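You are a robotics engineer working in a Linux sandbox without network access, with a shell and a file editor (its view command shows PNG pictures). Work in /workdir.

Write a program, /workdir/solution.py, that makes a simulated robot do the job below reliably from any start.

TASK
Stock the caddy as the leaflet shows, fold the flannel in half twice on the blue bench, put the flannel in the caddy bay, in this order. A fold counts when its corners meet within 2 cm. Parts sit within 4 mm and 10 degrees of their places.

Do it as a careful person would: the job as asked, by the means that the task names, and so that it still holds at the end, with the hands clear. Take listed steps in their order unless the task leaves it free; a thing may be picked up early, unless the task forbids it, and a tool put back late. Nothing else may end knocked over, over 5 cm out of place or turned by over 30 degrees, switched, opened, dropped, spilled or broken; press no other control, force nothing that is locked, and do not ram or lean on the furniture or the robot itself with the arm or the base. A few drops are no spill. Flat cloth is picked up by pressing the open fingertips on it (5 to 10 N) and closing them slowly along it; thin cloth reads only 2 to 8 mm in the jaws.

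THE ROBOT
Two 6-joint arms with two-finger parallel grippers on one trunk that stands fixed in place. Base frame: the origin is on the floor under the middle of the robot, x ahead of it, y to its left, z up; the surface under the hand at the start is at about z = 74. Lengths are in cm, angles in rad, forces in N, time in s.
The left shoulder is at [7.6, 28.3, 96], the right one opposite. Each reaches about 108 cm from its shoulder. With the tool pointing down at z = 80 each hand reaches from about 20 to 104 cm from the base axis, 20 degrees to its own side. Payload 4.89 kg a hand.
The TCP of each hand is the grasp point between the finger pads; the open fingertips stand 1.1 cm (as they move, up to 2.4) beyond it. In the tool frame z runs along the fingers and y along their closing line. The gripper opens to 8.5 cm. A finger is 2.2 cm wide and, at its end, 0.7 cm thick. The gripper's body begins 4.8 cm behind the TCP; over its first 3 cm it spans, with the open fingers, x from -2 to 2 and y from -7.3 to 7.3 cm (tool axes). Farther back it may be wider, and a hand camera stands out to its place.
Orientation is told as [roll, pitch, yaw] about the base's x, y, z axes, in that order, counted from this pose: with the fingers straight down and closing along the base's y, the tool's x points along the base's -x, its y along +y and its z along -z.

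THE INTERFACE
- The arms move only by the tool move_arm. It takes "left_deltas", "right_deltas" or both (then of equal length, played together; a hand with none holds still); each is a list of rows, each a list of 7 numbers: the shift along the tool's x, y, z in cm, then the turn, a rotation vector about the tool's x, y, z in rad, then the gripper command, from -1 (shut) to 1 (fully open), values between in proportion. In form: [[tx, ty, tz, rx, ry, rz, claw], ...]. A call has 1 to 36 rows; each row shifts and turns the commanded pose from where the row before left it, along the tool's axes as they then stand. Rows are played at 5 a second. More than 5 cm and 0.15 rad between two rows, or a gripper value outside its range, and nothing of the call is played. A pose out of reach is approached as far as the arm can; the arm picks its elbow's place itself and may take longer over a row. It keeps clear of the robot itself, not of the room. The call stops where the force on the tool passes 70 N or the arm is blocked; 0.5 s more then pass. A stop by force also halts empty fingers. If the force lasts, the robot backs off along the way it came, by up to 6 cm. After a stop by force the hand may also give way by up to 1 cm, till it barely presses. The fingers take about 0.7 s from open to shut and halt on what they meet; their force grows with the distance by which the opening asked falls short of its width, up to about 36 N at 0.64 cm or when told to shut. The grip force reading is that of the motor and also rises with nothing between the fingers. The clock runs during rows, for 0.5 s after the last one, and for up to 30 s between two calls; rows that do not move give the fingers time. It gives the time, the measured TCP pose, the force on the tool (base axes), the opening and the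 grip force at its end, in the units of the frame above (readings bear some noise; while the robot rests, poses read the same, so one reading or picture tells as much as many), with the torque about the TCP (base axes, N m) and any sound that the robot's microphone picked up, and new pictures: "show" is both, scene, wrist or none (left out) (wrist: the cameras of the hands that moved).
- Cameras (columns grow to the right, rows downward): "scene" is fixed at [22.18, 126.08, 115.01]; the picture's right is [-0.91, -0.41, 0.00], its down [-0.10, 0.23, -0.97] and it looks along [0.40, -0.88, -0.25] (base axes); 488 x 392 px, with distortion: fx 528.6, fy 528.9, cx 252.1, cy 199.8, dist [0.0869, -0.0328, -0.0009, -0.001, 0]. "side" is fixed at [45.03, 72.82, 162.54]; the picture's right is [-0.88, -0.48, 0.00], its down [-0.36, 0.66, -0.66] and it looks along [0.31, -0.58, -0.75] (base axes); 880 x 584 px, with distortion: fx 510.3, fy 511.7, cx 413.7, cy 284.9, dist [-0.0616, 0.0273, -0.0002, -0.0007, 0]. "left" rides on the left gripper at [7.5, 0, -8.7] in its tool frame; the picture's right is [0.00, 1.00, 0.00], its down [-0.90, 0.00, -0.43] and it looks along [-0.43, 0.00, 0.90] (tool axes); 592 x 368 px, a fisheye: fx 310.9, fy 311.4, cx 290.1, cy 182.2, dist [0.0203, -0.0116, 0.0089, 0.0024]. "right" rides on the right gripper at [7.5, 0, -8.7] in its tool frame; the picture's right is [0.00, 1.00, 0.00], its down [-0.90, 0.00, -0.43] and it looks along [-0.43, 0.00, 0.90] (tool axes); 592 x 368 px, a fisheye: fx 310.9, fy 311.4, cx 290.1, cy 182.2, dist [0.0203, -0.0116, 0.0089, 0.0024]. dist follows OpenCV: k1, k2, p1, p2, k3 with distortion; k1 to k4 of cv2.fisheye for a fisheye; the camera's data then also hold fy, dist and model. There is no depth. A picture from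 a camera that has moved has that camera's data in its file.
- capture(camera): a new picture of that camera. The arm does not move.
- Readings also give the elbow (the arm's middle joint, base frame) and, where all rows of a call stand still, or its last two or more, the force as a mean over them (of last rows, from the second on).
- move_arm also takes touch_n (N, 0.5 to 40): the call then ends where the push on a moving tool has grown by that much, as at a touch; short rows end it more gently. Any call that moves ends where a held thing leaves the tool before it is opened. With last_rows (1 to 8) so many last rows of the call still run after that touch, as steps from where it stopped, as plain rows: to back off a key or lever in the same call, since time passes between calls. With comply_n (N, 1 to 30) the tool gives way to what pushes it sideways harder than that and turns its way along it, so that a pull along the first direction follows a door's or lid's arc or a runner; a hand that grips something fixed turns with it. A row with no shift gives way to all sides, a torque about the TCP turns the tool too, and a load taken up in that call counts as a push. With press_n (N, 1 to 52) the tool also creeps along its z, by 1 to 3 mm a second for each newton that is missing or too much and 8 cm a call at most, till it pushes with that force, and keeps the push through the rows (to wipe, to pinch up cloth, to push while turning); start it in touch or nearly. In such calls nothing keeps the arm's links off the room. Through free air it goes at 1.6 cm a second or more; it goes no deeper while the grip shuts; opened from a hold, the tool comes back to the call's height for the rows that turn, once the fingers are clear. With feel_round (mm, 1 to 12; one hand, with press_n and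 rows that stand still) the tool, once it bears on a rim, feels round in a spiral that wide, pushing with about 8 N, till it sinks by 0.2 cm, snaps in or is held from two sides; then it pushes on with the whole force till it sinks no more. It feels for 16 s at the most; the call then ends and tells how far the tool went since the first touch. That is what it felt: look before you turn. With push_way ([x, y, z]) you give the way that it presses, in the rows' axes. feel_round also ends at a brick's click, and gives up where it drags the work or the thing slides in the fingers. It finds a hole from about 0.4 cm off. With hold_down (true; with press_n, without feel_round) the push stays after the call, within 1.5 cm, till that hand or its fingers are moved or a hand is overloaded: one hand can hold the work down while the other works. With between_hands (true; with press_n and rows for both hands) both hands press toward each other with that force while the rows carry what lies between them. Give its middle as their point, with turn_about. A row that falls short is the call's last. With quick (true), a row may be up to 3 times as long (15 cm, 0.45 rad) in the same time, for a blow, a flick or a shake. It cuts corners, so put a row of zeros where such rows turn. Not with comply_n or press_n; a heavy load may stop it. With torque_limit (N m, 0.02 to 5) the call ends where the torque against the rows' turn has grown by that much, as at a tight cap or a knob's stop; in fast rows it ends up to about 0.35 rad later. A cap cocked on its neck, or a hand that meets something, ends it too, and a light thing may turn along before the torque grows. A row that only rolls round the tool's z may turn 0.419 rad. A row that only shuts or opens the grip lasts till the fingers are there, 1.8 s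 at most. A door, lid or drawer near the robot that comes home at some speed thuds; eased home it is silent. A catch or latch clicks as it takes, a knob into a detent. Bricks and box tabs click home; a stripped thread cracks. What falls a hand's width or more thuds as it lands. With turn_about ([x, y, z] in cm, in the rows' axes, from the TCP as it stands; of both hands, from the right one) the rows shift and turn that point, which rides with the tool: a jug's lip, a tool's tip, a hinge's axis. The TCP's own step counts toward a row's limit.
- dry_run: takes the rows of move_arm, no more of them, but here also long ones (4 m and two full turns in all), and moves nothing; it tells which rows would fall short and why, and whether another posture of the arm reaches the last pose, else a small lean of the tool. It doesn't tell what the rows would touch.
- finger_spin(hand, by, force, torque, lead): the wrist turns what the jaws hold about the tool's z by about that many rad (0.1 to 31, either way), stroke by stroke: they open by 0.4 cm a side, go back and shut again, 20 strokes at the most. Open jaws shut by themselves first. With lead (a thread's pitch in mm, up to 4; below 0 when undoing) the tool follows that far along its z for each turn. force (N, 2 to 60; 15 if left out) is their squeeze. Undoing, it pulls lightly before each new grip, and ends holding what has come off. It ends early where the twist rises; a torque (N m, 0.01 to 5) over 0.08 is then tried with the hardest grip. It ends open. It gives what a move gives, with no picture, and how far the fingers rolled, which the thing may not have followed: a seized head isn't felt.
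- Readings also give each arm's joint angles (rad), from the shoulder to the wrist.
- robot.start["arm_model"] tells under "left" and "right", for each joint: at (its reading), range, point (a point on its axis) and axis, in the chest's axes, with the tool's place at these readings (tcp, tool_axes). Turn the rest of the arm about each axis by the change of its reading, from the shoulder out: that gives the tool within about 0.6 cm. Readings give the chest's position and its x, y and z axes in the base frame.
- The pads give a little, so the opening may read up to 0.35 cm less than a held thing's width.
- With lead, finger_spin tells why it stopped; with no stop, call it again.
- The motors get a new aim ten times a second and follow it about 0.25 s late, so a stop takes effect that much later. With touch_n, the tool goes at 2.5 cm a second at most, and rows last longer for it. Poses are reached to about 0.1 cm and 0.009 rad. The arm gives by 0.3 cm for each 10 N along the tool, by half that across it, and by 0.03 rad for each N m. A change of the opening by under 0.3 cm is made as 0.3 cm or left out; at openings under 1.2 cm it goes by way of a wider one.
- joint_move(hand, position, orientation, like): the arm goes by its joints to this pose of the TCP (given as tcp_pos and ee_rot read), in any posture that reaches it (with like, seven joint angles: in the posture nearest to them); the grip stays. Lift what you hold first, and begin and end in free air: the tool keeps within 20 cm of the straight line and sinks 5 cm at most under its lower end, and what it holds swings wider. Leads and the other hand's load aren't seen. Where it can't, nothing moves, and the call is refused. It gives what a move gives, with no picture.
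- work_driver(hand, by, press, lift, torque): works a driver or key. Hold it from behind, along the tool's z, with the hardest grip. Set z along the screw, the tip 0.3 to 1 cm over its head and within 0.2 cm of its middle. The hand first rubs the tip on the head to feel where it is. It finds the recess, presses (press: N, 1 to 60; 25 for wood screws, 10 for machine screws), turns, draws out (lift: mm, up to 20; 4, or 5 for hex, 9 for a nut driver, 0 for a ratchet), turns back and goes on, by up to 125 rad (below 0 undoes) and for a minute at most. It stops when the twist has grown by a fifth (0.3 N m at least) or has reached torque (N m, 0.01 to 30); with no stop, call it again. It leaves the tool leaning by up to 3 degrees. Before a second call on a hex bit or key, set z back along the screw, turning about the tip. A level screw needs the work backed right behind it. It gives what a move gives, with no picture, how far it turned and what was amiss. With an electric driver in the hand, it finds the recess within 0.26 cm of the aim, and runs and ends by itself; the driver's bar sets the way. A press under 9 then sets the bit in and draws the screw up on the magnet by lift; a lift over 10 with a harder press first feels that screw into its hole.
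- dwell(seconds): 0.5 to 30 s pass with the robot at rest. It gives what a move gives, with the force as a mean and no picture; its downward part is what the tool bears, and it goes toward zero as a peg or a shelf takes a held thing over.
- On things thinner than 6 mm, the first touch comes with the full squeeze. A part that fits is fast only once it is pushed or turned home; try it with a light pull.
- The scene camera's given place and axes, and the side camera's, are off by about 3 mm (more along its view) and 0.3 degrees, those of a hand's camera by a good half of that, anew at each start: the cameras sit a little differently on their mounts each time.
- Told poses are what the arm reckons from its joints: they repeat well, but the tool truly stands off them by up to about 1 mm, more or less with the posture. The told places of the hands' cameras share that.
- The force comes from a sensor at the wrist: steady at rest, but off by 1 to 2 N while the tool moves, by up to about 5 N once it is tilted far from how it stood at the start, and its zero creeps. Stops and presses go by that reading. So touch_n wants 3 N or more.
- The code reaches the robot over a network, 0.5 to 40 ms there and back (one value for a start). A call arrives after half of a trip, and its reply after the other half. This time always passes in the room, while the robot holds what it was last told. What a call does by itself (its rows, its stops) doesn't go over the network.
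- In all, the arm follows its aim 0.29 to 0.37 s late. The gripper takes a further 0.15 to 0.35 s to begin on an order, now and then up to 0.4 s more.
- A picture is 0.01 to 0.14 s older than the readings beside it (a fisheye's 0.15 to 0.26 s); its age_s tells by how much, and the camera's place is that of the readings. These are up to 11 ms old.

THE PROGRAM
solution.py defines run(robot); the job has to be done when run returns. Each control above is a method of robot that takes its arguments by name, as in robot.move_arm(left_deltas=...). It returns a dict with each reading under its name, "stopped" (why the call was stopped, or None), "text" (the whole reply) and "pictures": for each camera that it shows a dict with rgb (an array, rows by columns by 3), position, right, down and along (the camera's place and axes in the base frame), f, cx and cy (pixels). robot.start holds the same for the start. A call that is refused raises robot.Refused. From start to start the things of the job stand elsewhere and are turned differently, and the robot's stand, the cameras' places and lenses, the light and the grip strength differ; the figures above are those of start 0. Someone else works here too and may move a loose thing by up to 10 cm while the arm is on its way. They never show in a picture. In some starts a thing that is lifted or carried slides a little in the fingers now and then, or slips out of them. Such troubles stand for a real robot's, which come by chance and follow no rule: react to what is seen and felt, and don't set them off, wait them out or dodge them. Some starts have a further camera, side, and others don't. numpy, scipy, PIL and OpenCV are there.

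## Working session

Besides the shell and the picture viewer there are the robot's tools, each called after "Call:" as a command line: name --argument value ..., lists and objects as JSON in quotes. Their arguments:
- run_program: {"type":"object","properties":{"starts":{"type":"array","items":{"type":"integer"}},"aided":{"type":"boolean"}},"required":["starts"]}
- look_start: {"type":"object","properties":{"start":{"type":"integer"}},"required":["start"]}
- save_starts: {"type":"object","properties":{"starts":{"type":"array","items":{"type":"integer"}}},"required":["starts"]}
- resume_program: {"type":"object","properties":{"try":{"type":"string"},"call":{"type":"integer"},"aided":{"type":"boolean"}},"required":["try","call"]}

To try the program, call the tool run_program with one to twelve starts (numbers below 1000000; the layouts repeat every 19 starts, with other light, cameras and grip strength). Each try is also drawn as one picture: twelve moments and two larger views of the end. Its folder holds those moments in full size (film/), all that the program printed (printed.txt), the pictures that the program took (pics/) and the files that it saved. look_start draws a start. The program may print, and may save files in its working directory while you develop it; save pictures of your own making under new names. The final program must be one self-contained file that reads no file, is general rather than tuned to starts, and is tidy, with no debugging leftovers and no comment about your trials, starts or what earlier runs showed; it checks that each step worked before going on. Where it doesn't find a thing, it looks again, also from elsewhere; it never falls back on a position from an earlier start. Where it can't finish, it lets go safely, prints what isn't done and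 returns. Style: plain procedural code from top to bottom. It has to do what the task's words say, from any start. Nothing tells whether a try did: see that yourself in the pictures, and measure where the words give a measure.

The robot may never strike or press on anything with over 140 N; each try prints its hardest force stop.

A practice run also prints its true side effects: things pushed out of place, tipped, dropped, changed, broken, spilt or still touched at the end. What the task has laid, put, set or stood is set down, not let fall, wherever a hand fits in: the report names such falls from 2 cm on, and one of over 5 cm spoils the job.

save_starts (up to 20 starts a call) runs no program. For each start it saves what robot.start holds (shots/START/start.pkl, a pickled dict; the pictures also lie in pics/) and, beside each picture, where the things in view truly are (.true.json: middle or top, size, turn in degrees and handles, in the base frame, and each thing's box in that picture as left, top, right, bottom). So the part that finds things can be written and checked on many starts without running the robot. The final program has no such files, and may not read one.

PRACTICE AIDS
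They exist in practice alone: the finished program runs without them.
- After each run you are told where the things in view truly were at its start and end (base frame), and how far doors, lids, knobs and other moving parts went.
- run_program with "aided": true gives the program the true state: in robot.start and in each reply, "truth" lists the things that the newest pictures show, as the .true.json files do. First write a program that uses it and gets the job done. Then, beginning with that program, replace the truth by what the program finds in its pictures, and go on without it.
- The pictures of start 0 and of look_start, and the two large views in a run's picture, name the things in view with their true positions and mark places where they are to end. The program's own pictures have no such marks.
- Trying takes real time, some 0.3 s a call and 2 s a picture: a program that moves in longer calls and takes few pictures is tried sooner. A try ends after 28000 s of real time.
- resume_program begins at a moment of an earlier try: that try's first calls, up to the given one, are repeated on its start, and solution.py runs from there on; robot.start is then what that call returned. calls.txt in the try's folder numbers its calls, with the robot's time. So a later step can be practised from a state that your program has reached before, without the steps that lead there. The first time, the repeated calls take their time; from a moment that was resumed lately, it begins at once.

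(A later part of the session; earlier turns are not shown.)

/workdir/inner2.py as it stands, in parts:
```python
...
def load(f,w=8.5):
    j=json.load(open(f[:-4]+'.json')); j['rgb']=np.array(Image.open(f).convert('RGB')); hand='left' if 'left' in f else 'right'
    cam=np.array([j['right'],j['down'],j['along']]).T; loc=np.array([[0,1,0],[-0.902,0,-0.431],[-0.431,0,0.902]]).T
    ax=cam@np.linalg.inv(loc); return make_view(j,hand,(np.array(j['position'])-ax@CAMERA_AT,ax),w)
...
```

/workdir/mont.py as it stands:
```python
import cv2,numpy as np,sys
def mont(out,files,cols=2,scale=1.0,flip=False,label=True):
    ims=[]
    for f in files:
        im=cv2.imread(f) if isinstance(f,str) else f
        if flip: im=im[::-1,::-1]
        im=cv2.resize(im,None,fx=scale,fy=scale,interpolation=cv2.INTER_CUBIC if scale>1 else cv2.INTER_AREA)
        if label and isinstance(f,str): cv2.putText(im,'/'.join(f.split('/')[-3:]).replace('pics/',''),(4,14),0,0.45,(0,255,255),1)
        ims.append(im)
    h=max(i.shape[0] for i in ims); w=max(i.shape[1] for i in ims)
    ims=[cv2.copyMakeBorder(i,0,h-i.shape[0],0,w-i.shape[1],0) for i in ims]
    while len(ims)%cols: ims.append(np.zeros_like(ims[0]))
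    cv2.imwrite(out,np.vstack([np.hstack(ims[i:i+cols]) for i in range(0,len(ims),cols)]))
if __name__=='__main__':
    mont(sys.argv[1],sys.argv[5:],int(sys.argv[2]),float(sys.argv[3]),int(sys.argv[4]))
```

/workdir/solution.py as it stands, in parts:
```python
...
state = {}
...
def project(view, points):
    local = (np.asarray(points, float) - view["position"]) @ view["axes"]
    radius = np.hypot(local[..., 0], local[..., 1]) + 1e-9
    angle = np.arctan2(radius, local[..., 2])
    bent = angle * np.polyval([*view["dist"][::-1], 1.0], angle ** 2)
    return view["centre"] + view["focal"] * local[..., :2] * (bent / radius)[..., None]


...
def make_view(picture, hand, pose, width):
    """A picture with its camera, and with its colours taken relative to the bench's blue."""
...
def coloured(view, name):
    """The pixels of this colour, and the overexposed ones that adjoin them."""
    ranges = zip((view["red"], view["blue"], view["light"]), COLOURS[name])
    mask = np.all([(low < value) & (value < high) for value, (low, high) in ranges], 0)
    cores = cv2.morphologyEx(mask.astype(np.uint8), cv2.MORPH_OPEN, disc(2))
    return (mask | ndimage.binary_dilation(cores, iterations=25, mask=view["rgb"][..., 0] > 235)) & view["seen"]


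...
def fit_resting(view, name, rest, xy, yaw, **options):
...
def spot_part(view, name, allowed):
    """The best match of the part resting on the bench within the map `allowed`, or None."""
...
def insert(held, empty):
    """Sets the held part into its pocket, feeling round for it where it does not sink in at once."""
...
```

View /workdir/runs/057_start137/film.png

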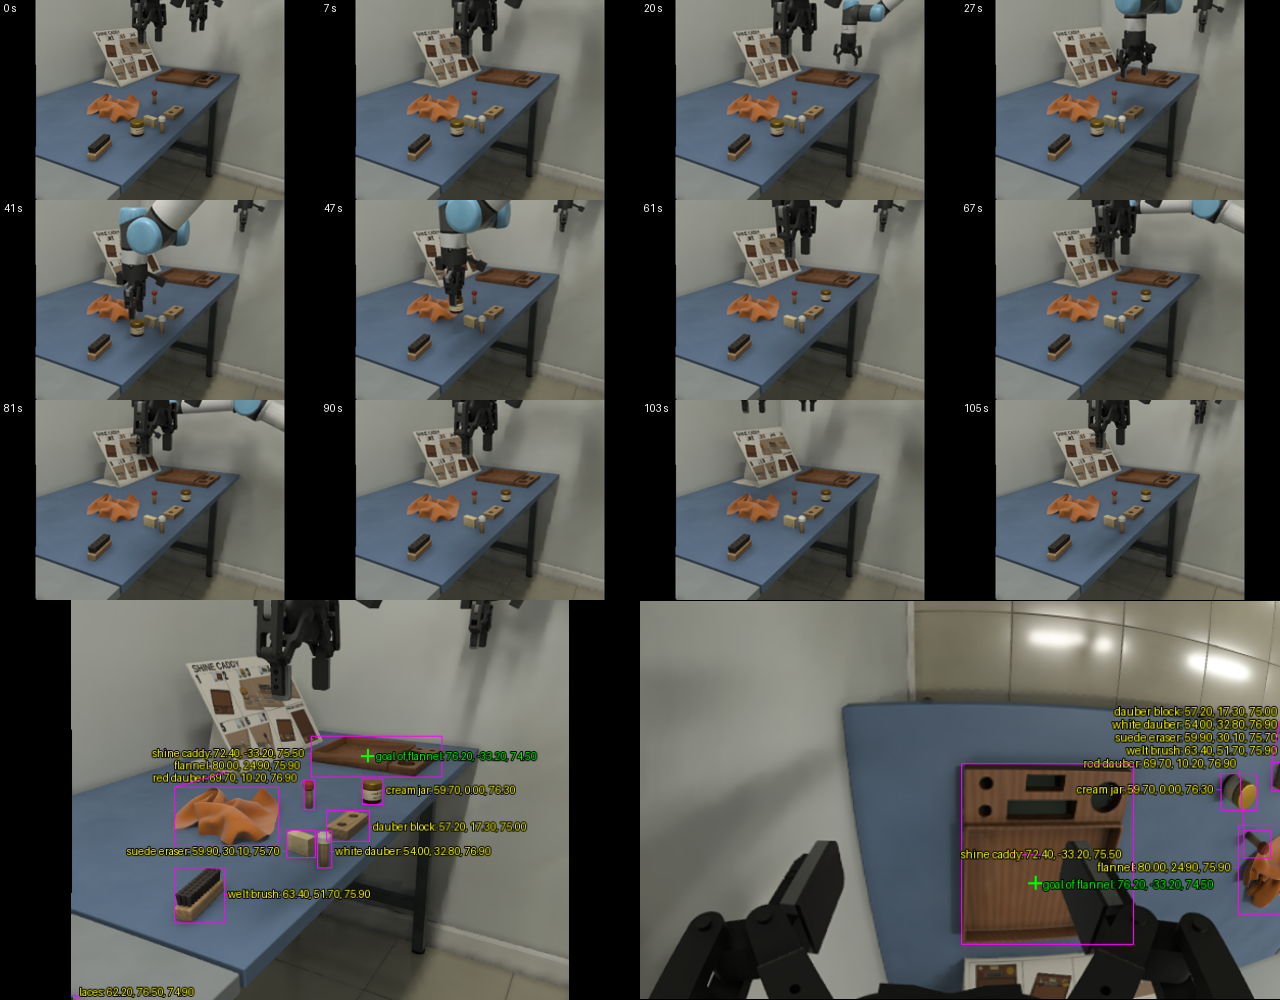

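```bash
cd /workdir && cat src/c_parts.py && sed -n '1,/^def stock/p' src/d_stock.py | grep -v "#DEV" | sed -n '95,400p'
```

```text
# ---------------------------------------------------------------- finding the parts

def rings(*levels):
    return np.array([[*radius * heading(angle), z] for radius, z in levels
                     for angle in np.linspace(0, 2 * math.pi, 24, endpoint=False)])


def slab(length, width, low, high, bevel=0.0):
    sizes = np.array([length, width, high - low]) / 2
    cuts = [sizes - bevel * (1 - axis) for axis in np.eye(3)]
    return np.vstack([box_points(*[(-half, half) for half in cut]) for cut in cuts]) + UP * (low + high) / 2


# Ranges of log red/green, log blue/green and log brightness, relative to the bench.
COLOURS = {"gold": ((0.2, 0.56), (-3.0, -0.75), (-1.2, 2.0)), "label": ((0.12, 0.6), (-0.48, -0.15), (-2.5, 0.7)),
           "wood": ((0.24, 0.46), (-0.6, -0.33), (-1.6, 0.5)), "bristle": ((0.13, 0.4), (-0.39, -0.15), (-3.0, -0.3)),
           "rubber": ((0.17, 0.33), (-0.6, -0.39), (-0.9, 1.2)), "white": ((0.11, 0.27), (-0.35, -0.17), (-0.2, 1.3)),
           "red": ((0.62, 2.0), (-0.56, -0.05), (-1.8, 0.3)), "flannel": ((0.56, 1.3), (-2.5, -0.68), (-3.0, 1.0)),
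           "pine": ((0.26, 0.5), (-0.68, -0.35), (-3.0, 1.0))}
HANDLE = ("wood", rings((0.75, -2.95), (0.75, 1.45)))
HEAD = rings((1.2, 1.45), (1.2, 2.45), (0.7, 2.95))
UPRIGHT = np.eye(3)
UPSIDE_DOWN = spin([math.pi, 0, 0])
ON_SIDE = spin([math.pi / 2, 0, 0])
ON_END = spin([0, math.pi / 2, 0])
LYING = spin([0, math.pi / 2 - 0.1, 0])

# Convex pieces about the middle of the upright part, the telling colour first, and the ways that it can rest.
PARTS = {
    "jar": ([("gold", rings((2.2, 1.2), (2.2, 2.3))), ("label", rings((2.15, -2.3), (2.15, 1.2)))],
            [UPRIGHT, ON_END, UPSIDE_DOWN]),
    "brush": ([("bristle", slab(8.2, 2.3, -0.2, 1.9, 0.1)), ("wood", slab(9.0, 2.6, -1.9, -0.2, 0.25))],
              [UPRIGHT, ON_SIDE, UPSIDE_DOWN, ON_END]),
    "eraser": ([("rubber", slab(4.8, 2.0, -1.7, 1.7, 0.05))], [UPRIGHT, ON_SIDE, ON_END]),
    "white dauber": ([("white", HEAD), HANDLE], [UPRIGHT, LYING]),
    "red dauber": ([("red", HEAD), HANDLE], [UPRIGHT, LYING]),
    "block": ([("pine", slab(9.5, 4.5, -1.0, 1.0, 0.05))], [UPRIGHT])}
ROUND = ("jar", "white dauber", "red dauber")


def coloured(view, name):
    """The pixels of this colour, and the overexposed ones that adjoin them."""
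    ranges = zip((view["red"], view["blue"], view["light"]), COLOURS[name])
    mask = np.all([(low < value) & (value < high) for value, (low, high) in ranges], 0)
    cores = cv2.morphologyEx(mask.astype(np.uint8), cv2.MORPH_OPEN, disc(2))
    return (mask | ndimage.binary_dilation(cores, iterations=25, mask=view["rgb"][..., 0] > 235)) & view["seen"]


def clouds_of(name, middle, axes):
    return [middle + points @ axes.T for _, points in PARTS[name][0]]


def half_height(name, axes):
    """From the part's middle down to its lowest point."""
    return -np.vstack(clouds_of(name, 0, axes))[:, 2].min()


def evidence_for(view, name):
    """Images of what is not bench, of the part's telling colour, and of where each of the two can be trusted."""
    if name not in view:
        warm = view["colour"][..., 0] - view["colour"][..., 2]
        solid = np.clip(warm / np.maximum(cv2.dilate(warm, disc(3)), 0.3 * np.exp(view["light"]) + 0.05), 0, 1)
        solid[view["red"] - view["blue"] > 0.6] = np.maximum(solid, 0.6)[view["red"] - view["blue"] > 0.6]
        own = [coloured(view, colour) for colour, _ in PARTS[name][0]]
        foreign = ((solid > 0.6) & ~np.any(own, 0)).astype(np.uint8)
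        foreign = cv2.dilate(cv2.morphologyEx(foreign, cv2.MORPH_OPEN, disc(2)), disc(2)) > 0
        view[name] = (solid, cv2.GaussianBlur(own[0].astype(np.float32), (0, 0), 1), view["seen"] & ~foreign, view["seen"])
    return view[name]


def coverage(view, cloud, pixels, softness):
    corners = cv2.convexHull(project(view, cloud).astype(np.float32))[:, 0]
    sides = np.roll(corners, -1, 0) - corners
    normals = sides[:, ::-1] * [1, -1] / (np.linalg.norm(sides, axis=1, keepdims=True) + 1e-6)
    beyond = (pixels @ normals.T - (corners * normals).sum(1)).max(1)
    return 0.5 - 0.5 * np.tanh(beyond / softness)


def fit_part(view, name, pose_of, values, prior=None, rounds=2, steps=8):
    """Tunes the values behind pose_of(values) = (middle, axes) to the picture. Gives them and the match, up to 1."""
    solid, telling, trusted, seen = evidence_for(view, name)

    def drawn(trial):
        clouds = clouds_of(name, *pose_of(trial))
        covers = [coverage(view, cloud, pixels, 0.9 + 0.4 * stride) for cloud in clouds]
        nearest = np.argmin([np.linalg.norm(cloud.mean(0) - view["position"]) for cloud in clouds])
        return np.max(covers, 0), covers[0] * (1 - covers[nearest]) if nearest else covers[0]

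    def misfit(trial):
        whole, key = drawn(trial)
        errors = np.r_[(whole - solid[cells]) * trusted[cells], 0.4 * (key - telling[cells]) * seen[cells]]
        return errors if prior is None else np.r_[errors, prior(trial)]

    values = np.array(values, float)
    for _ in range(rounds):
        near = hull_mask(view, clouds_of(name, *pose_of(values)), 10)
        stride = 1 + int(math.sqrt(near.sum() / 2500))
        cells = tuple(stride * index for index in np.nonzero(near[::stride, ::stride]))
        pixels = np.stack(cells[::-1], 1).astype(np.float32)
        if len(pixels) < 50:
            return values, 0.0
        for _ in range(steps):
            errors = misfit(values)
            slopes = np.array([(misfit(values + nudge) - errors) / 0.01 for nudge in 0.01 * np.eye(len(values))])
            change = np.linalg.solve(slopes @ slopes.T + np.eye(len(values)), -slopes @ errors)
            values += np.clip(change, -0.5, 0.5)
            if np.abs(change).max() < 0.005:
                break
    whole, key = drawn(values)
    rim = ndimage.binary_dilation(hull_mask(view, clouds_of(name, *pose_of(values))), iterations=6)[cells] * seen[cells]
    shape = np.abs(whole - solid[cells]) * trusted[cells] + whole * ~trusted[cells]
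    wrong = (shape * rim).sum() / (whole.sum() + 1) + 0.5 * (np.abs(key - telling[cells]) * rim).sum() / (key.sum() + 0.2 * whole.sum() + 1)
    return values, 1 - wrong - 0.5 * (whole * ~seen[cells]).sum() / (whole.sum() + 1)


def fit_resting(view, name, rest, xy, yaw, **options):
    height = BENCH_Z + half_height(name, rest)

    def pose_of(values):
        return at_height(values, height), spin(values[2] / 3 * UP) @ rest

    values, match = fit_part(view, name, pose_of, [*xy, 3 * yaw], prior=lambda trial: [trial[2] - 3 * yaw], **options)
    middle, axes = pose_of(values)
    return {"name": name, "middle": middle, "axes": axes, "rest": rest, "yaw": values[2] / 3, "match": match}


def patches(view, colour, allowed):
    """The middle pixels of the part-sized patches of this colour within the map `allowed`."""
    labels, _ = ndimage.label(cv2.morphologyEx(coloured(view, colour).astype(np.uint8), cv2.MORPH_OPEN, disc(1)))
    for label, box in enumerate(ndimage.find_objects(labels), 1):
        pixels = np.argwhere(labels[box] == label)[:, ::-1] + [box[1].start, box[0].start]
        place = on_level(view, pixels.mean(0), BENCH_Z + 3)
        area = len(pixels) * (np.linalg.norm(place - view["position"]) / view["focal"][0]) ** 2
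        if 1.2 < area < 80 and map_value(allowed, place[None])[0] > 0.5:
            yield pixels.mean(0)


def spot_part(view, name, allowed):
    """The best match of the part resting on the bench within the map `allowed`, or None."""
    pieces, rests = PARTS[name]
    guesses = []
    for rest in rests:
        colour, cloud = pieces[-1] if rest is UPSIDE_DOWN else pieces[0]
        key = rest @ cloud.mean(0)
        turns = 1 if name in ROUND and abs(rest[2, 2]) > 0.9 else 6 if name == "eraser" or abs(rest[2, 2]) > 0.9 else 12
        for pixel in patches(view, colour, allowed):
            seat = on_level(view, pixel, BENCH_Z + half_height(name, rest) + key[2])
            guesses += [fit_resting(view, name, rest, (seat - spin(yaw * UP) @ key)[:2], yaw, rounds=1, steps=0)
                        for yaw in np.arange(turns) * math.pi / 6]
    guesses.sort(key=lambda part: -part["match"])
    short = [part for rest in rests for part in [guess for guess in guesses if guess["rest"] is rest][:3]]
    fits = [fit_resting(view, name, part["rest"], part["middle"][:2], part["yaw"]) for part in short]
    best = max(fits, key=lambda part: part["match"] + 0.04 * (part["rest"] is UPRIGHT), default=None)
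    return best if best and best["match"] > 0.0 else None


                    return hand, part, view
        spot_parts(survey(), [name])
        note_things(state["bare"])
    raise Trouble(f"the {name} is not in sight")


# ---------------------------------------------------------------- handling the parts

# How far below the top the fingertips take an upright part, and the widths that the jaws meet along its x, y and z.
GRIPS = {"jar": (2.0, (4.4, 4.4, None)), "brush": (1.1, (None, 2.4, 3.8)), "eraser": (1.2, (4.8, 2.0, None)),
         "white dauber": (2.0, (2.4, 2.4, None)), "red dauber": (2.0, (2.4, 2.4, None)), "block": (1.4, (None, 4.5, None))}
CARRY = 8.0
TALLEST = 6.5
POCKET_DEPTH = 1.85


def clearance(view, part, points):
    """The least room round these points, from what the picture shows besides the part and the bench."""
    key = ("room", part["name"])
    if key not in view:
        pixels = np.stack(np.mgrid[:view["rgb"].shape[0], :view["rgb"].shape[1]][::-1], -1)
        beyond = map_value(depth_inside(state["top"]), on_level(view, pixels, BENCH_Z)) < 0.7
        free = view["bench"] | beyond | ~view["seen"] | hull_mask(view, clouds_of(part["name"], part["middle"], part["axes"]), 5)
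        free = cv2.morphologyEx(free.astype(np.uint8), cv2.MORPH_CLOSE, disc(2)) > 0
        view[key] = ndimage.distance_transform_edt(free) - ndimage.distance_transform_edt(~free)
    room = sample(view[key], project(view, points), 50.0)
    return (room * np.linalg.norm(points - view["position"], axis=1) / view["focal"][0]).min()


def turns_to_go(name, axes):
    """How many quarter turns in the jaws it takes to stand the part upright."""
    rise = abs(axes[2, 2]) if name == "eraser" else axes[2, 2]
    return 0 if rise > 0.9 else 2 if rise < -0.9 or (name == "brush" and abs(axes[2, 1]) > 0.9) else 1


def upright_grips(hand, part):
    """Ways to take an upright part from above: the tool's axes, the fingertips' place, the width, and how the part is to rest next."""
    depth, (lengthwise, crosswise, _) = GRIPS[part["name"]]
    tips = part["middle"] + UP * (half_height(part["name"], UPRIGHT) - depth)
    if part["name"] in ROUND:
        ways = [(yaw, crosswise, True) for yaw in np.radians(np.arange(-120, 121, 15))]
    else:
        ways = [(wrap(part["yaw"] + turn), crosswise, lengthwise is None) for turn in (0, math.pi)]
        ways += [(wrap(part["yaw"] + turn), lengthwise, True) for turn in (-math.pi / 2, math.pi / 2) if lengthwise]
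    for yaw, width, fits in ways:
        along = heading(yaw) * np.sign(heading(yaw) @ outward(hand, tips))
        for lean, aside in itertools.product((0.0, 0.15, 0.3, 0.45), (0.0, -2.0, 2.0) if width < 3 and part["name"] not in ROUND else (0.0,)):
            final = fits and hand == "right" and lean == aside == 0
            yield {"axes": tool_axes(yaw, lean * along), "tips": tips + at_height(aside * along, 0.0), "width": width,
                   "next": None if final else UPRIGHT, "merit": (1.2 if final else 0.5 * fits * (width < 3)) - 3 * lean - 0.3 * abs(aside)}


def lying_grips(hand, part):
    """Ways to take a fallen part: aslant, to give it a quarter turn toward upright, or from above, only to bring it into the open."""
    name, axes = part["name"], part["axes"]
    for index, width in enumerate(GRIPS[name][1]):
        for hinge in (axes[:, index], -axes[:, index]) if width and abs(axes[2, index]) < 0.05 else ():
            turned = spin(hinge * math.pi / 2) @ axes
            if turns_to_go(name, turned) >= turns_to_go(name, axes):
                continue
            top = np.cross(UP, hinge)
            if name in ROUND:
                point = part["middle"] + (axes[:, 2] if turned[2, 2] > 0.9 else UP) * (half_height(name, UPRIGHT) - 1.0)
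            else:
                point = part["middle"] + UP * min(half_height(name, axes) - 1.1, 3.0) + top * min(half_height(name, turned) - 0.8, 3.0)
            ways = [(0.6, 1, True), (0.95, -1, True), *itertools.product((0.0, -0.2, 0.2, -0.4, 0.4), (1, -1), (False,))]
            for slant, facing, turning in ways:
                tool = tool_axes(bearing(-facing * top), -slant * top[:2])
                depth = min(0.8, (point[2] - BENCH_Z - 0.25 - 1.1 * math.sin(abs(slant))) / math.cos(slant))
                crowding = overlap(arm_balls(hand, point - (2.2 - depth) * tool[:, 2], tool)[:-6], TALLEST) if turning else 0.0
                if depth > 0.2 * (name in ROUND):
                    yield {"axes": tool, "tips": point + depth * tool[:, 2], "width": width, "merit": 2.3 * turning - abs(slant) - 2 * crowding,
                           "next": (UPRIGHT if turned[2, 2] > 0.9 else turned) if turning else axes}


def choose_grip(hand, part, view):
    """The grip in reach that has the most merit and room for the fingers."""
    best = (-math.inf, None)
    for grip in (upright_grips if part["rest"] is UPRIGHT else lying_grips)(hand, part):
        axes, width = grip["axes"], grip["width"]
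        position = grip["tips"] - axes[:, 2] * tip_length(width)
        if min(spare_reach(hand, position + UP * rise, axes) for rise in (0, CARRY)) < 0.3:
            continue
        for spare in (2.0, 1.2):
            half = (width + spare) / 2
            fingers = box_points((-1.1, 0, 1.1), (-half - 0.9, -half, half, half + 0.9), (2.3, 1.0))
            room = min(clearance(view, part, position + fingers @ axes.T), 0.5)
            score = grip["merit"] + 3 * room + 0.2 * spare - 0.15 * abs(yaw_and_lean(axes)[0] - 0.2)
            if score > best[0]:
                best = (score, {**grip, "spare": spare})
    if best[1] is None:
        raise Trouble(f"the {part['name']} is out of reach")
    return best[1]


def pick_part(hand, part, grip, lift=CARRY):
    """Takes the part and lifts it. Gives how it sits in the hand."""
    name, axes, width, spare = part["name"], grip["axes"], grip["width"], grip["spare"]
    depth = part["middle"][2] + half_height(name, part["axes"]) - grip["tips"][2]
    above = grip["tips"] - axes[:, 2] * tip_length(width) + UP * (depth + 3.5)
    travel({hand: route(hand, above, axes, BENCH_Z + 14, OPEN)}, rest=2)
    seen = fit_resting(look(hand), name, part["rest"], part["middle"][:2], part["yaw"], rounds=3)
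    if seen["match"] < 0.3 or np.linalg.norm(seen["middle"] - part["middle"]) > 1.0:
        raise Trouble(f"the {name} is not where it was")
    any_yaw = name in ROUND and abs(part["axes"][2, 2]) > 0.9
    turn = spin(UP * (0.0 if any_yaw else seen["yaw"] - part["yaw"]))
    axes = turn @ axes
    position = seen["middle"] + turn @ (grip["tips"] - part["middle"]) - axes[:, 2] * tip_length(width)
    move(hand, position + UP * (depth + 1.5), axes, width + spare, rest=1)
    if not move(hand, position, axes, step=0.5, touch_n=6.0):
        raise Trouble(f"the fingers met something beside the {name}")
    settle(hand, position, axes)
    play({hand: [(*state["pose"][hand], opened) for opened in (width + spare / 2, width + 0.1, width - 0.4, 0.0, 0.0)]})
    held = {"name": name, "width": opening(hand), "middle": axes.T @ (seen["middle"] - place_of(hand)) * [1, 0, 1],
            "axes": axes.T @ turn @ part["axes"]}
    if abs(opening(hand) - width + 0.1) > 0.5:
        move(hand, width=width + spare, rest=2)
        raise Trouble(f"the grip on the {name} failed")
    move(hand, position + UP * lift, step=2.5, rest=1)
    check_held(hand, held)
    return held


def carrying_pose(held, foot, part_axes):
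    """The tool's pose that rests the held part on the point `foot`, turned as given."""
    axes = part_axes @ held["axes"].T
    return foot + UP * half_height(held["name"], part_axes) - axes @ held["middle"], axes


def check_held(hand, held):
    if abs(opening(hand) - held["width"]) > 0.5:
        state["spotted"][held["name"]] = [place_of(hand)[:2]]
        raise Trouble(f"the {held['name']} slipped out of the fingers")


def let_go(hand, held, spare):
    position, axes = state["pose"][hand]
    play({hand: [(position, axes, held["width"] + share * spare) for share in (0.5, 1.0, 1.0)]})
    move(hand, position + UP * 4.0, step=1.2)


def free_spot():
    """A bare place on the bench that both hands reach."""
    room = np.minimum(np.minimum(state["room"], state["inside"]), 10.0)
    for places in state["spotted"].values():
        for xy in places[:2]:
            room = np.minimum(room, np.linalg.norm(MAP_XY - xy, axis=-1) - 1.5)
    far = np.max([np.linalg.norm(MAP_XY - shoulder(hand)[:2], axis=-1) for hand in HANDS], 0)
    score = room - 0.05 * far - 5 * np.maximum(far - 87, 0)
    return MAP_XY[np.unravel_index(score.argmax(), score.shape)]


def set_down(hand, held, rest):
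    """Rests the held part in the open, turned so that it is easy to take again."""
    name, xy, options = held["name"], free_spot(), []
    for yaw in np.radians(np.arange(0, 360, 15)):
        part_axes = spin(yaw * UP) @ rest
        position, axes = carrying_pose(held, at_height(xy, BENCH_Z), part_axes)
        if min(spare_reach(hand, position + UP * rise, axes) for rise in (0, CARRY)) > 0.5:
            part = {"name": name, "middle": at_height(xy, BENCH_Z + half_height(name, rest)), "axes": part_axes}
            merits = [grip["merit"] for grip in lying_grips("right", part) if spare_reach("right", grip["tips"], grip["axes"]) > 3.0]
            options.append((max(merits, default=0.0) - 2 * overlap(arm_balls(hand, position, axes)[:-6], TALLEST)
                            - 0.2 * abs(yaw_and_lean(axes)[0] - yaw_of(hand)) - 0.2 * abs(yaw_and_lean(axes)[0]), position, axes))
    if not options:
        raise Trouble(f"there is no place in reach for the {name}")
    _, position, axes = max(options, key=lambda option: option[0])
    state["spotted"][name] = [xy]
    height = max(position[2] + CARRY, place_of(hand)[2])
    travel({hand: [(at_height(place_of(hand), height),), (at_height(position, height), axes), (position + UP * 1.5,)]}, step=3.0, rest=1)
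    check_held(hand, held)
    move(hand, position - UP * 0.6, axes, step=0.25, touch_n=3.0)
    if np.linalg.norm(place_of(hand) - position) > 2.0:
        raise Trouble(f"the {name} did not get down to the bench")
    let_go(hand, held, 2.0)


def insert(held, empty):
    """Sets the held part into its pocket, feeling round for it where it does not sink in at once."""
    name, caddy = held["name"], state["caddy"]
    askew = bearing((DOWN @ held["axes"])[:, 0])
    turn = math.pi / 2 * (name == "jar") if name in ROUND else wrap(math.pi / 2 - askew - 0.1, math.pi) + 0.1
    if name == "brush" and yaw_of("right") < caddy[2]:
        turn -= math.pi
    position, axes = carrying_pose(held, from_caddy(caddy, POCKETS[name][0]), spin((caddy[2] + turn + askew) * UP))
    watch = position + at_height(4.5 * heading(caddy[2] + turn), 5.5)
    travel({"right": [(at_height(watch, max(watch[2], place_of("right")[2])), axes), (watch,)]}, step=3.0, rest=3)
    check_held("right", held)
    view = look("right")
    view["seen"] &= ~hull_mask(view, clouds_of(name, place_of("right") + axes @ held["middle"], axes @ held["axes"]), 12)
    caddy, _, agreeing = fit_caddy([view], caddy, empty)
    if agreeing < 15:
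        state["caddy lost"] = True
        raise Trouble("the caddy is not where it was")
    foot = from_caddy(caddy, POCKETS[name][0])
    position, axes = carrying_pose(held, foot, spin((caddy[2] + turn + askew) * UP))
    travel({"right": [(position + UP * 5.5, axes), (position + UP * 1.2,)]}, step=2.0, rest=1)
    offsets = [np.zeros(2)] + [radius * heading(caddy[2] + turn + sixth * math.pi / 3) for radius in (0.16, 0.32) for sixth in (0, 3, 1, -1, 2, -2)]
    start = 0.4
    for offset in offsets:
        aim = position + at_height(offset, 0.0)
        if not move("right", aim + UP * start, axes, step=0.4, touch_n=6.0):
            start = place_of("right")[2] - position[2] + 0.4
        settle("right", aim + UP * start, axes)
        check_held("right", held)
        move("right", aim - UP * 2.4, axes, step=0.2, touch_n=4.0)
        sunk = position[2] - place_of("right")[2]
        check_held("right", held)
        if sunk > 0.85:
            let_go("right", held, 0.9)
            return foot
        if sunk > 0.6:
            break
        start = max(start, 0.4 - sunk)
        move("right", aim + UP * start, step=0.5)
    raise Trouble(f"the {name} does not go into its pocket")


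def press_home(name, foot):
    """Feels with the shut fingertips for the part's top, and presses it down where it stands proud."""
    top = foot + UP * (2 * half_height(name, UPRIGHT) - POCKET_DEPTH + tip_length(0.0))
    travel({"right": [(top + UP * 2.5, None, 0.0)]}, rest=3)
    for force in (4.0, 15.0):
        move("right", top - UP * 0.8, step=0.3, touch_n=force)
        proud = place_of("right")[2] - top[2]
        move("right", top + UP * 2.5, step=1.5)
        if proud < 0.2:
            break
    if abs(proud) > 0.3:
        raise Trouble(f"the {name} does not sit in its pocket")


def stock(name, empty):
```

```bash
cd /workdir && sed -n '/^def spot_parts/,/^# -----/p' solution.py; cat > /tmp/j.py <<'E'
import importlib.util,numpy as np,math,pickle,glob,json,cv2,sys
sys.path.insert(0,'/workdir')
from mont import mont
spec=importlib.util.spec_from_file_location('S','solution.py'); S=importlib.util.module_from_spec(spec); spec.loader.exec_module(S)
np.set_printoptions(precision=2,suppress=True)
S.state['mount']={h:np.zeros(6) for h in S.HANDS}
T=[]
for n in ('026_left','043_right','046_right','056_right','069_right'):
    f='runs/057_start137/pics/'+n; pic=json.load(open(f+'.json')); pic['rgb']=cv2.imread(f+'.png')[:,:,::-1].copy(); hand=n[4:]
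    ax=np.array([pic['right'],pic['down'],pic['along']]).T@np.array([[0,1,0],[-.9,0,-.43],[-.43,0,.9]])
    pose=(np.array(pic['position'])-ax@[7.5,0,-8.7],ax)
    v=S.make_view(pic,hand,pose,8.5)
    xy=(60.6,37.2) if hand=='left' else (59.7,0.0)
    p=S.fit_resting(v,'jar',S.UPRIGHT,xy,0.0); q=S.spot_part(v,'jar',np.linalg.norm(S.MAP_XY-xy,axis=-1)<12)
    px=S.project(v,np.array([*xy,78.6])).round().astype(int)
    print(n,round(p['match'],2),p['middle'],q and (round(q['match'],2),q['middle']),v['rgb'][px[1],px[0]],[round(float(v[k][px[1],px[0]]),2) for k in ('red','blue','light')],S.state['blue',hand])
    i=v['rgb'][:,:,::-1].copy(); m=i.copy(); m[S.coloured(v,'gold')]=(0,255,0); m[S.coloured(v,'label')]=(255,0,255)
    a,b=max(px[1]-70,0),max(px[0]-70,0)
    T+=[cv2.resize(x[a:a+140,b:b+140],(280,280)) for x in (i,m)]
mont('v/a.png',T,4,1.0)
E
python3 /tmp/j.py
```

```text
def spot_parts(views, names):
    """Notes where the pictures show these parts on the bench."""
    for name in names:
        found = [part for part in (part_on_bench(view, name) for view in views) if part]
        state["spotted"][name] = [part["middle"][:2] for part in sorted(found, key=lambda part: -part["match"])]


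def find_part(name, swap=False):
    """Looks closely at the part where it was last seen, else seeks it anew. Gives the hand, the part and the picture."""
    for _ in range(3):
        for _ in range(8):
            if not state["spotted"][name]:
                break
            xy = state["spotted"][name].pop(0)
            hand = "left" if name == "block" else hand_for(xy, swap)
            park(OTHER[hand])
            view = view_from_above(hand, xy, 16.0)
            part = part_on_bench(view, name)
            if part and part["match"] > 0.4:
                state["spotted"][name] = [part["middle"][:2]]
                if np.linalg.norm(part["middle"][:2] - xy) < 3:
                    return hand, part, view
        spot_parts(survey(), [name])
        note_things(state["bare"])
    raise Trouble(f"the {name} is not in sight")


# ---------------------------------------------------------------- handling the parts
026_left 0.86 [60.62 37.44 76.3 ] (np.float64(0.86), array([60.62, 37.44, 76.3 ])) [135 104  31] [0.44, -1.37, 0.07] [ 81.28  97.55 115.11]
043_right 0.21 [59.76 -0.3  76.3 ] (np.float64(0.21), array([59.76, -0.3 , 76.3 ])) [157 111  33] [0.56, -1.44, 0.24] [ 70.  87. 107.]Traceback (most recent call last):
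  File "/tmp/j.py", line 16, in <module>
    print(n,round(p['match'],2),p['middle'],q and (round(q['match'],2),q['middle']),v['rgb'][px[1],px[0]],[round(float(v[k][px[1],px[0]]),2) for k in ('red','blue','light')],S.state['blue',hand])
                                                                                    ~~~~~~~~^^^^^^^^^^^^^
IndexError: index 662 is out of bounds for axis 1 with size 592
```

View /workdir/v/a.png

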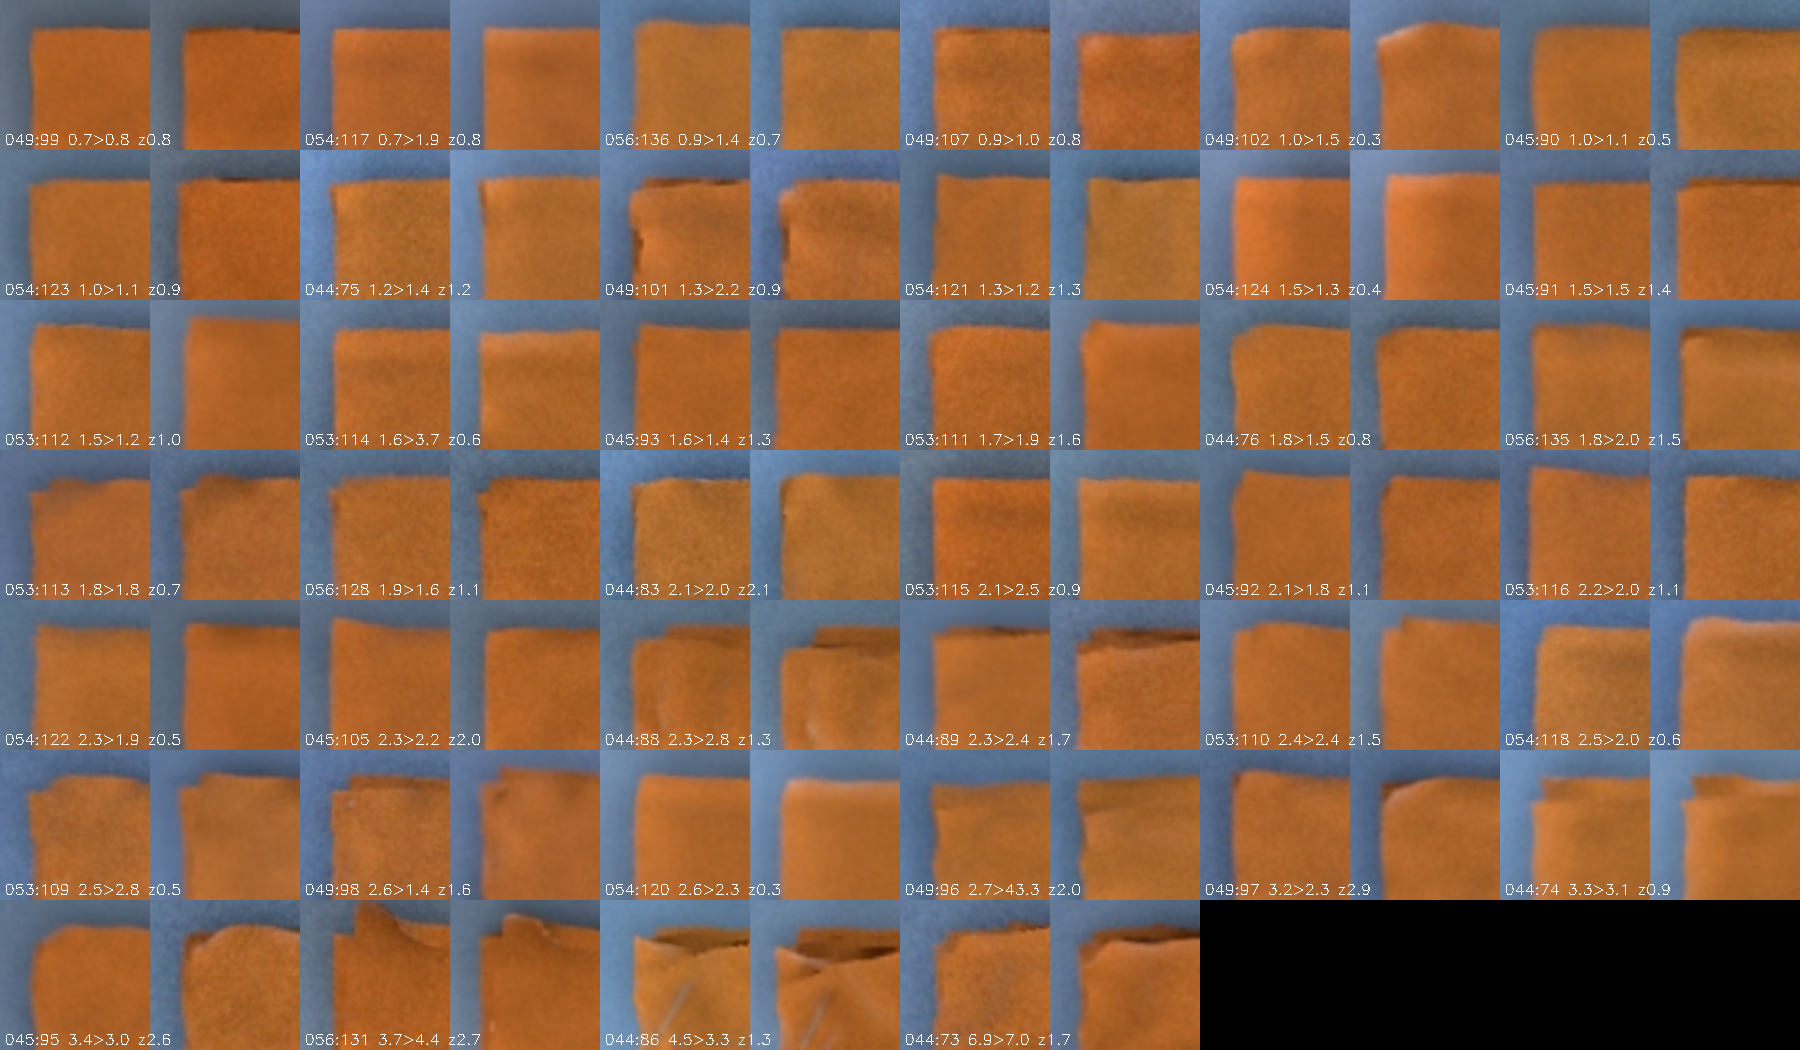

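```bash
cd /workdir && cat > /tmp/k.py <<'E'
import numpy as np,glob,cv2,sys
np.set_printoptions(precision=2,suppress=True)
def old(c):
    b=(c[...,2]>1.3*c[...,0])&(c[...,2]>1.1*c[...,1])&(c[...,2]>40); return b
def new(c):
    r=c[...,2]/c[...,0]; ok=(c[...,2]>40)&(c[...,2]>c[...,1])
    lim=min(1.3,0.87*np.percentile(r*ok,90)); lim=max(lim,1.1)
    return ok&(r>lim)&(c[...,2]/c[...,1]>1+(lim-1)/3),lim
def st(f):
    c=cv2.GaussianBlur(cv2.imread(f)[:,:,::-1].astype(np.float32),(0,0),.8)+1
    b=old(c); n,lim=new(c); m=np.median(c[b],0) if b.any() else np.ones(3); k=np.median(c[n],0) if n.any() else np.ones(3)
    return '%s old %.2f %s r%.2f g%.2f| new %.2f lim %.2f %s r%.2f g%.2f'%(f[5:],b.mean(),m.round(),m[2]/m[0],m[2]/m[1],n.mean(),lim,k.round(),k[2]/k[0],k[2]/k[1])
for f in sorted(glob.glob('runs/057_start137/pics/0[0-4]*_right.png')): print(st(f))
for d in sorted(glob.glob('runs/05[57]_*')):
    for h in('002_left','003_right'):
        s=st(d+'/pics/'+h+'.png')
        if 'lim 1.30' not in s: print(s)
E
python3 /tmp/k.py; python3 -c "
import cv2,numpy as np
cv2.imwrite('v/a.png',np.hstack([cv2.imread('runs/057_start137/pics/%s.png'%n) for n in ('026_left','043_right','003_right')]))"
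```

```text
057_start137/pics/000_right.png old 0.00 [1. 1. 1.] r1.00 g1.00| new 0.48 lim 1.10 [ 98. 107. 119.] r1.22 g1.11
057_start137/pics/003_right.png old 0.00 [1. 1. 1.] r1.00 g1.00| new 0.36 lim 1.10 [ 92. 100. 110.] r1.19 g1.10
057_start137/pics/006_right.png old 0.00 [54. 61. 70.] r1.30 g1.15| new 0.38 lim 1.10 [ 84.  92. 101.] r1.20 g1.11
057_start137/pics/010_right.png old 0.00 [1. 1. 1.] r1.00 g1.00| new 0.21 lim 1.10 [81. 89. 99.] r1.22 g1.11
057_start137/pics/013_right.png old 0.00 [1. 1. 1.] r1.00 g1.00| new 0.43 lim 1.10 [ 95. 103. 114.] r1.20 g1.11
057_start137/pics/015_right.png old 0.00 [1. 1. 1.] r1.00 g1.00| new 0.42 lim 1.10 [ 88.  95. 105.] r1.18 g1.10
057_start137/pics/018_right.png old 0.00 [1. 1. 1.] r1.00 g1.00| new 0.18 lim 1.10 [107. 113. 123.] r1.15 g1.08
057_start137/pics/043_right.png old 0.00 [1. 1. 1.] r1.00 g1.00| new 0.53 lim 1.10 [ 93. 102. 114.] r1.23 g1.12
057_start137/pics/046_right.png old 0.00 [1. 1. 1.] r1.00 g1.00| new 0.37 lim 1.10 [101. 109. 120.] r1.19 g1.10
057_start137/pics/049_right.png old 0.00 [1. 1. 1.] r1.00 g1.00| new 0.36 lim 1.10 [ 93. 101. 111.] r1.20 g1.10
055_start125/pics/002_left.png old 0.44 [ 72.  86. 105.] r1.47 g1.22| new 0.45 lim 1.29 [ 72.  86. 105.] r1.47 g1.22
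055_start125/pics/003_right.png old 0.29 [73. 84. 99.] r1.36 g1.18| new 0.37 lim 1.20 [ 74.  85. 100.] r1.35 g1.17
055_start126/pics/002_left.png old 0.32 [67. 77. 93.] r1.39 g1.20| new 0.33 lim 1.21 [67. 77. 92.] r1.39 g1.20
055_start126/pics/003_right.png old 0.25 [70. 79. 94.] r1.35 g1.19| new 0.28 lim 1.19 [70. 79. 94.] r1.35 g1.19
055_start127/pics/002_left.png old 0.33 [ 80.  97. 118.] r1.47 g1.21| new 0.33 lim 1.28 [ 80.  97. 118.] r1.47 g1.21
055_start128/pics/003_right.png old 0.31 [63. 75. 90.] r1.43 g1.20| new 0.32 lim 1.27 [63. 75. 89.] r1.43 g1.20
055_start131/pics/002_left.png old 0.35 [ 77.  90. 106.] r1.38 g1.18| new 0.41 lim 1.21 [ 78.  92. 108.] r1.38 g1.18
055_start131/pics/003_right.png old 0.33 [72. 84. 98.] r1.37 g1.17| new 0.34 lim 1.23 [72. 84. 98.] r1.37 g1.17
055_start133/pics/002_left.png old 0.34 [63. 76. 91.] r1.45 g1.20| new 0.34 lim 1.27 [63. 76. 91.] r1.45 g1.20
055_start133/pics/003_right.png old 0.34 [70. 84. 98.] r1.40 g1.17| new 0.34 lim 1.24 [70. 84. 98.] r1.40 g1.17
057_start137/pics/002_left.png old 0.43 [ 83. 101. 119.] r1.43 g1.18| new 0.44 lim 1.26 [ 84. 101. 119.] r1.43 g1.18
057_start137/pics/003_right.png old 0.00 [1. 1. 1.] r1.00 g1.00| new 0.36 lim 1.10 [ 92. 100. 110.] r1.19 g1.10
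057_start138/pics/002_left.png old 0.06 [ 76.  86. 100.] r1.31 g1.16| new 0.43 lim 1.12 [ 79.  88. 100.] r1.27 g1.15
057_start138/pics/003_right.png old 0.18 [66. 75. 88.] r1.33 g1.17| new 0.34 lim 1.16 [68. 77. 89.] r1.30 g1.16
057_start139/pics/002_left.png old 0.38 [ 88. 104. 122.] r1.39 g1.17| new 0.39 lim 1.23 [ 88. 104. 122.] r1.39 g1.17
057_start139/pics/003_right.png old 0.33 [ 83.  96. 112.] r1.36 g1.17| new 0.37 lim 1.20 [ 83.  96. 113.] r1.36 g1.17
057_start140/pics/002_left.png old 0.34 [ 90. 106. 126.] r1.41 g1.20| new 0.35 lim 1.23 [ 90. 105. 126.] r1.41 g1.20
057_start141/pics/002_left.png old 0.32 [ 87. 103. 121.] r1.38 g1.17| new 0.34 lim 1.21 [ 88. 103. 121.] r1.38 g1.17
057_start141/pics/003_right.png old 0.33 [ 77.  91. 108.] r1.40 g1.18| new 0.34 lim 1.23 [ 77.  91. 107.] r1.40 g1.18
057_start144/pics/002_left.png old 0.44 [ 70.  83. 100.] r1.43 g1.21| new 0.45 lim 1.27 [ 70.  83. 100.] r1.43 g1.21
057_start145/pics/002_left.png old 0.34 [ 84. 101. 124.] r1.48 g1.23| new 0.34 lim 1.29 [ 84. 101. 124.] r1.48 g1.23
057_start148/pics/002_left.png old 0.37 [68. 78. 95.] r1.39 g1.21| new 0.41 lim 1.22 [69. 79. 96.] r1.39 g1.21
057_start148/pics/003_right.png old 0.29 [73. 82. 97.] r1.34 g1.18| new 0.35 lim 1.20 [73. 83. 98.] r1.33 g1.18
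```

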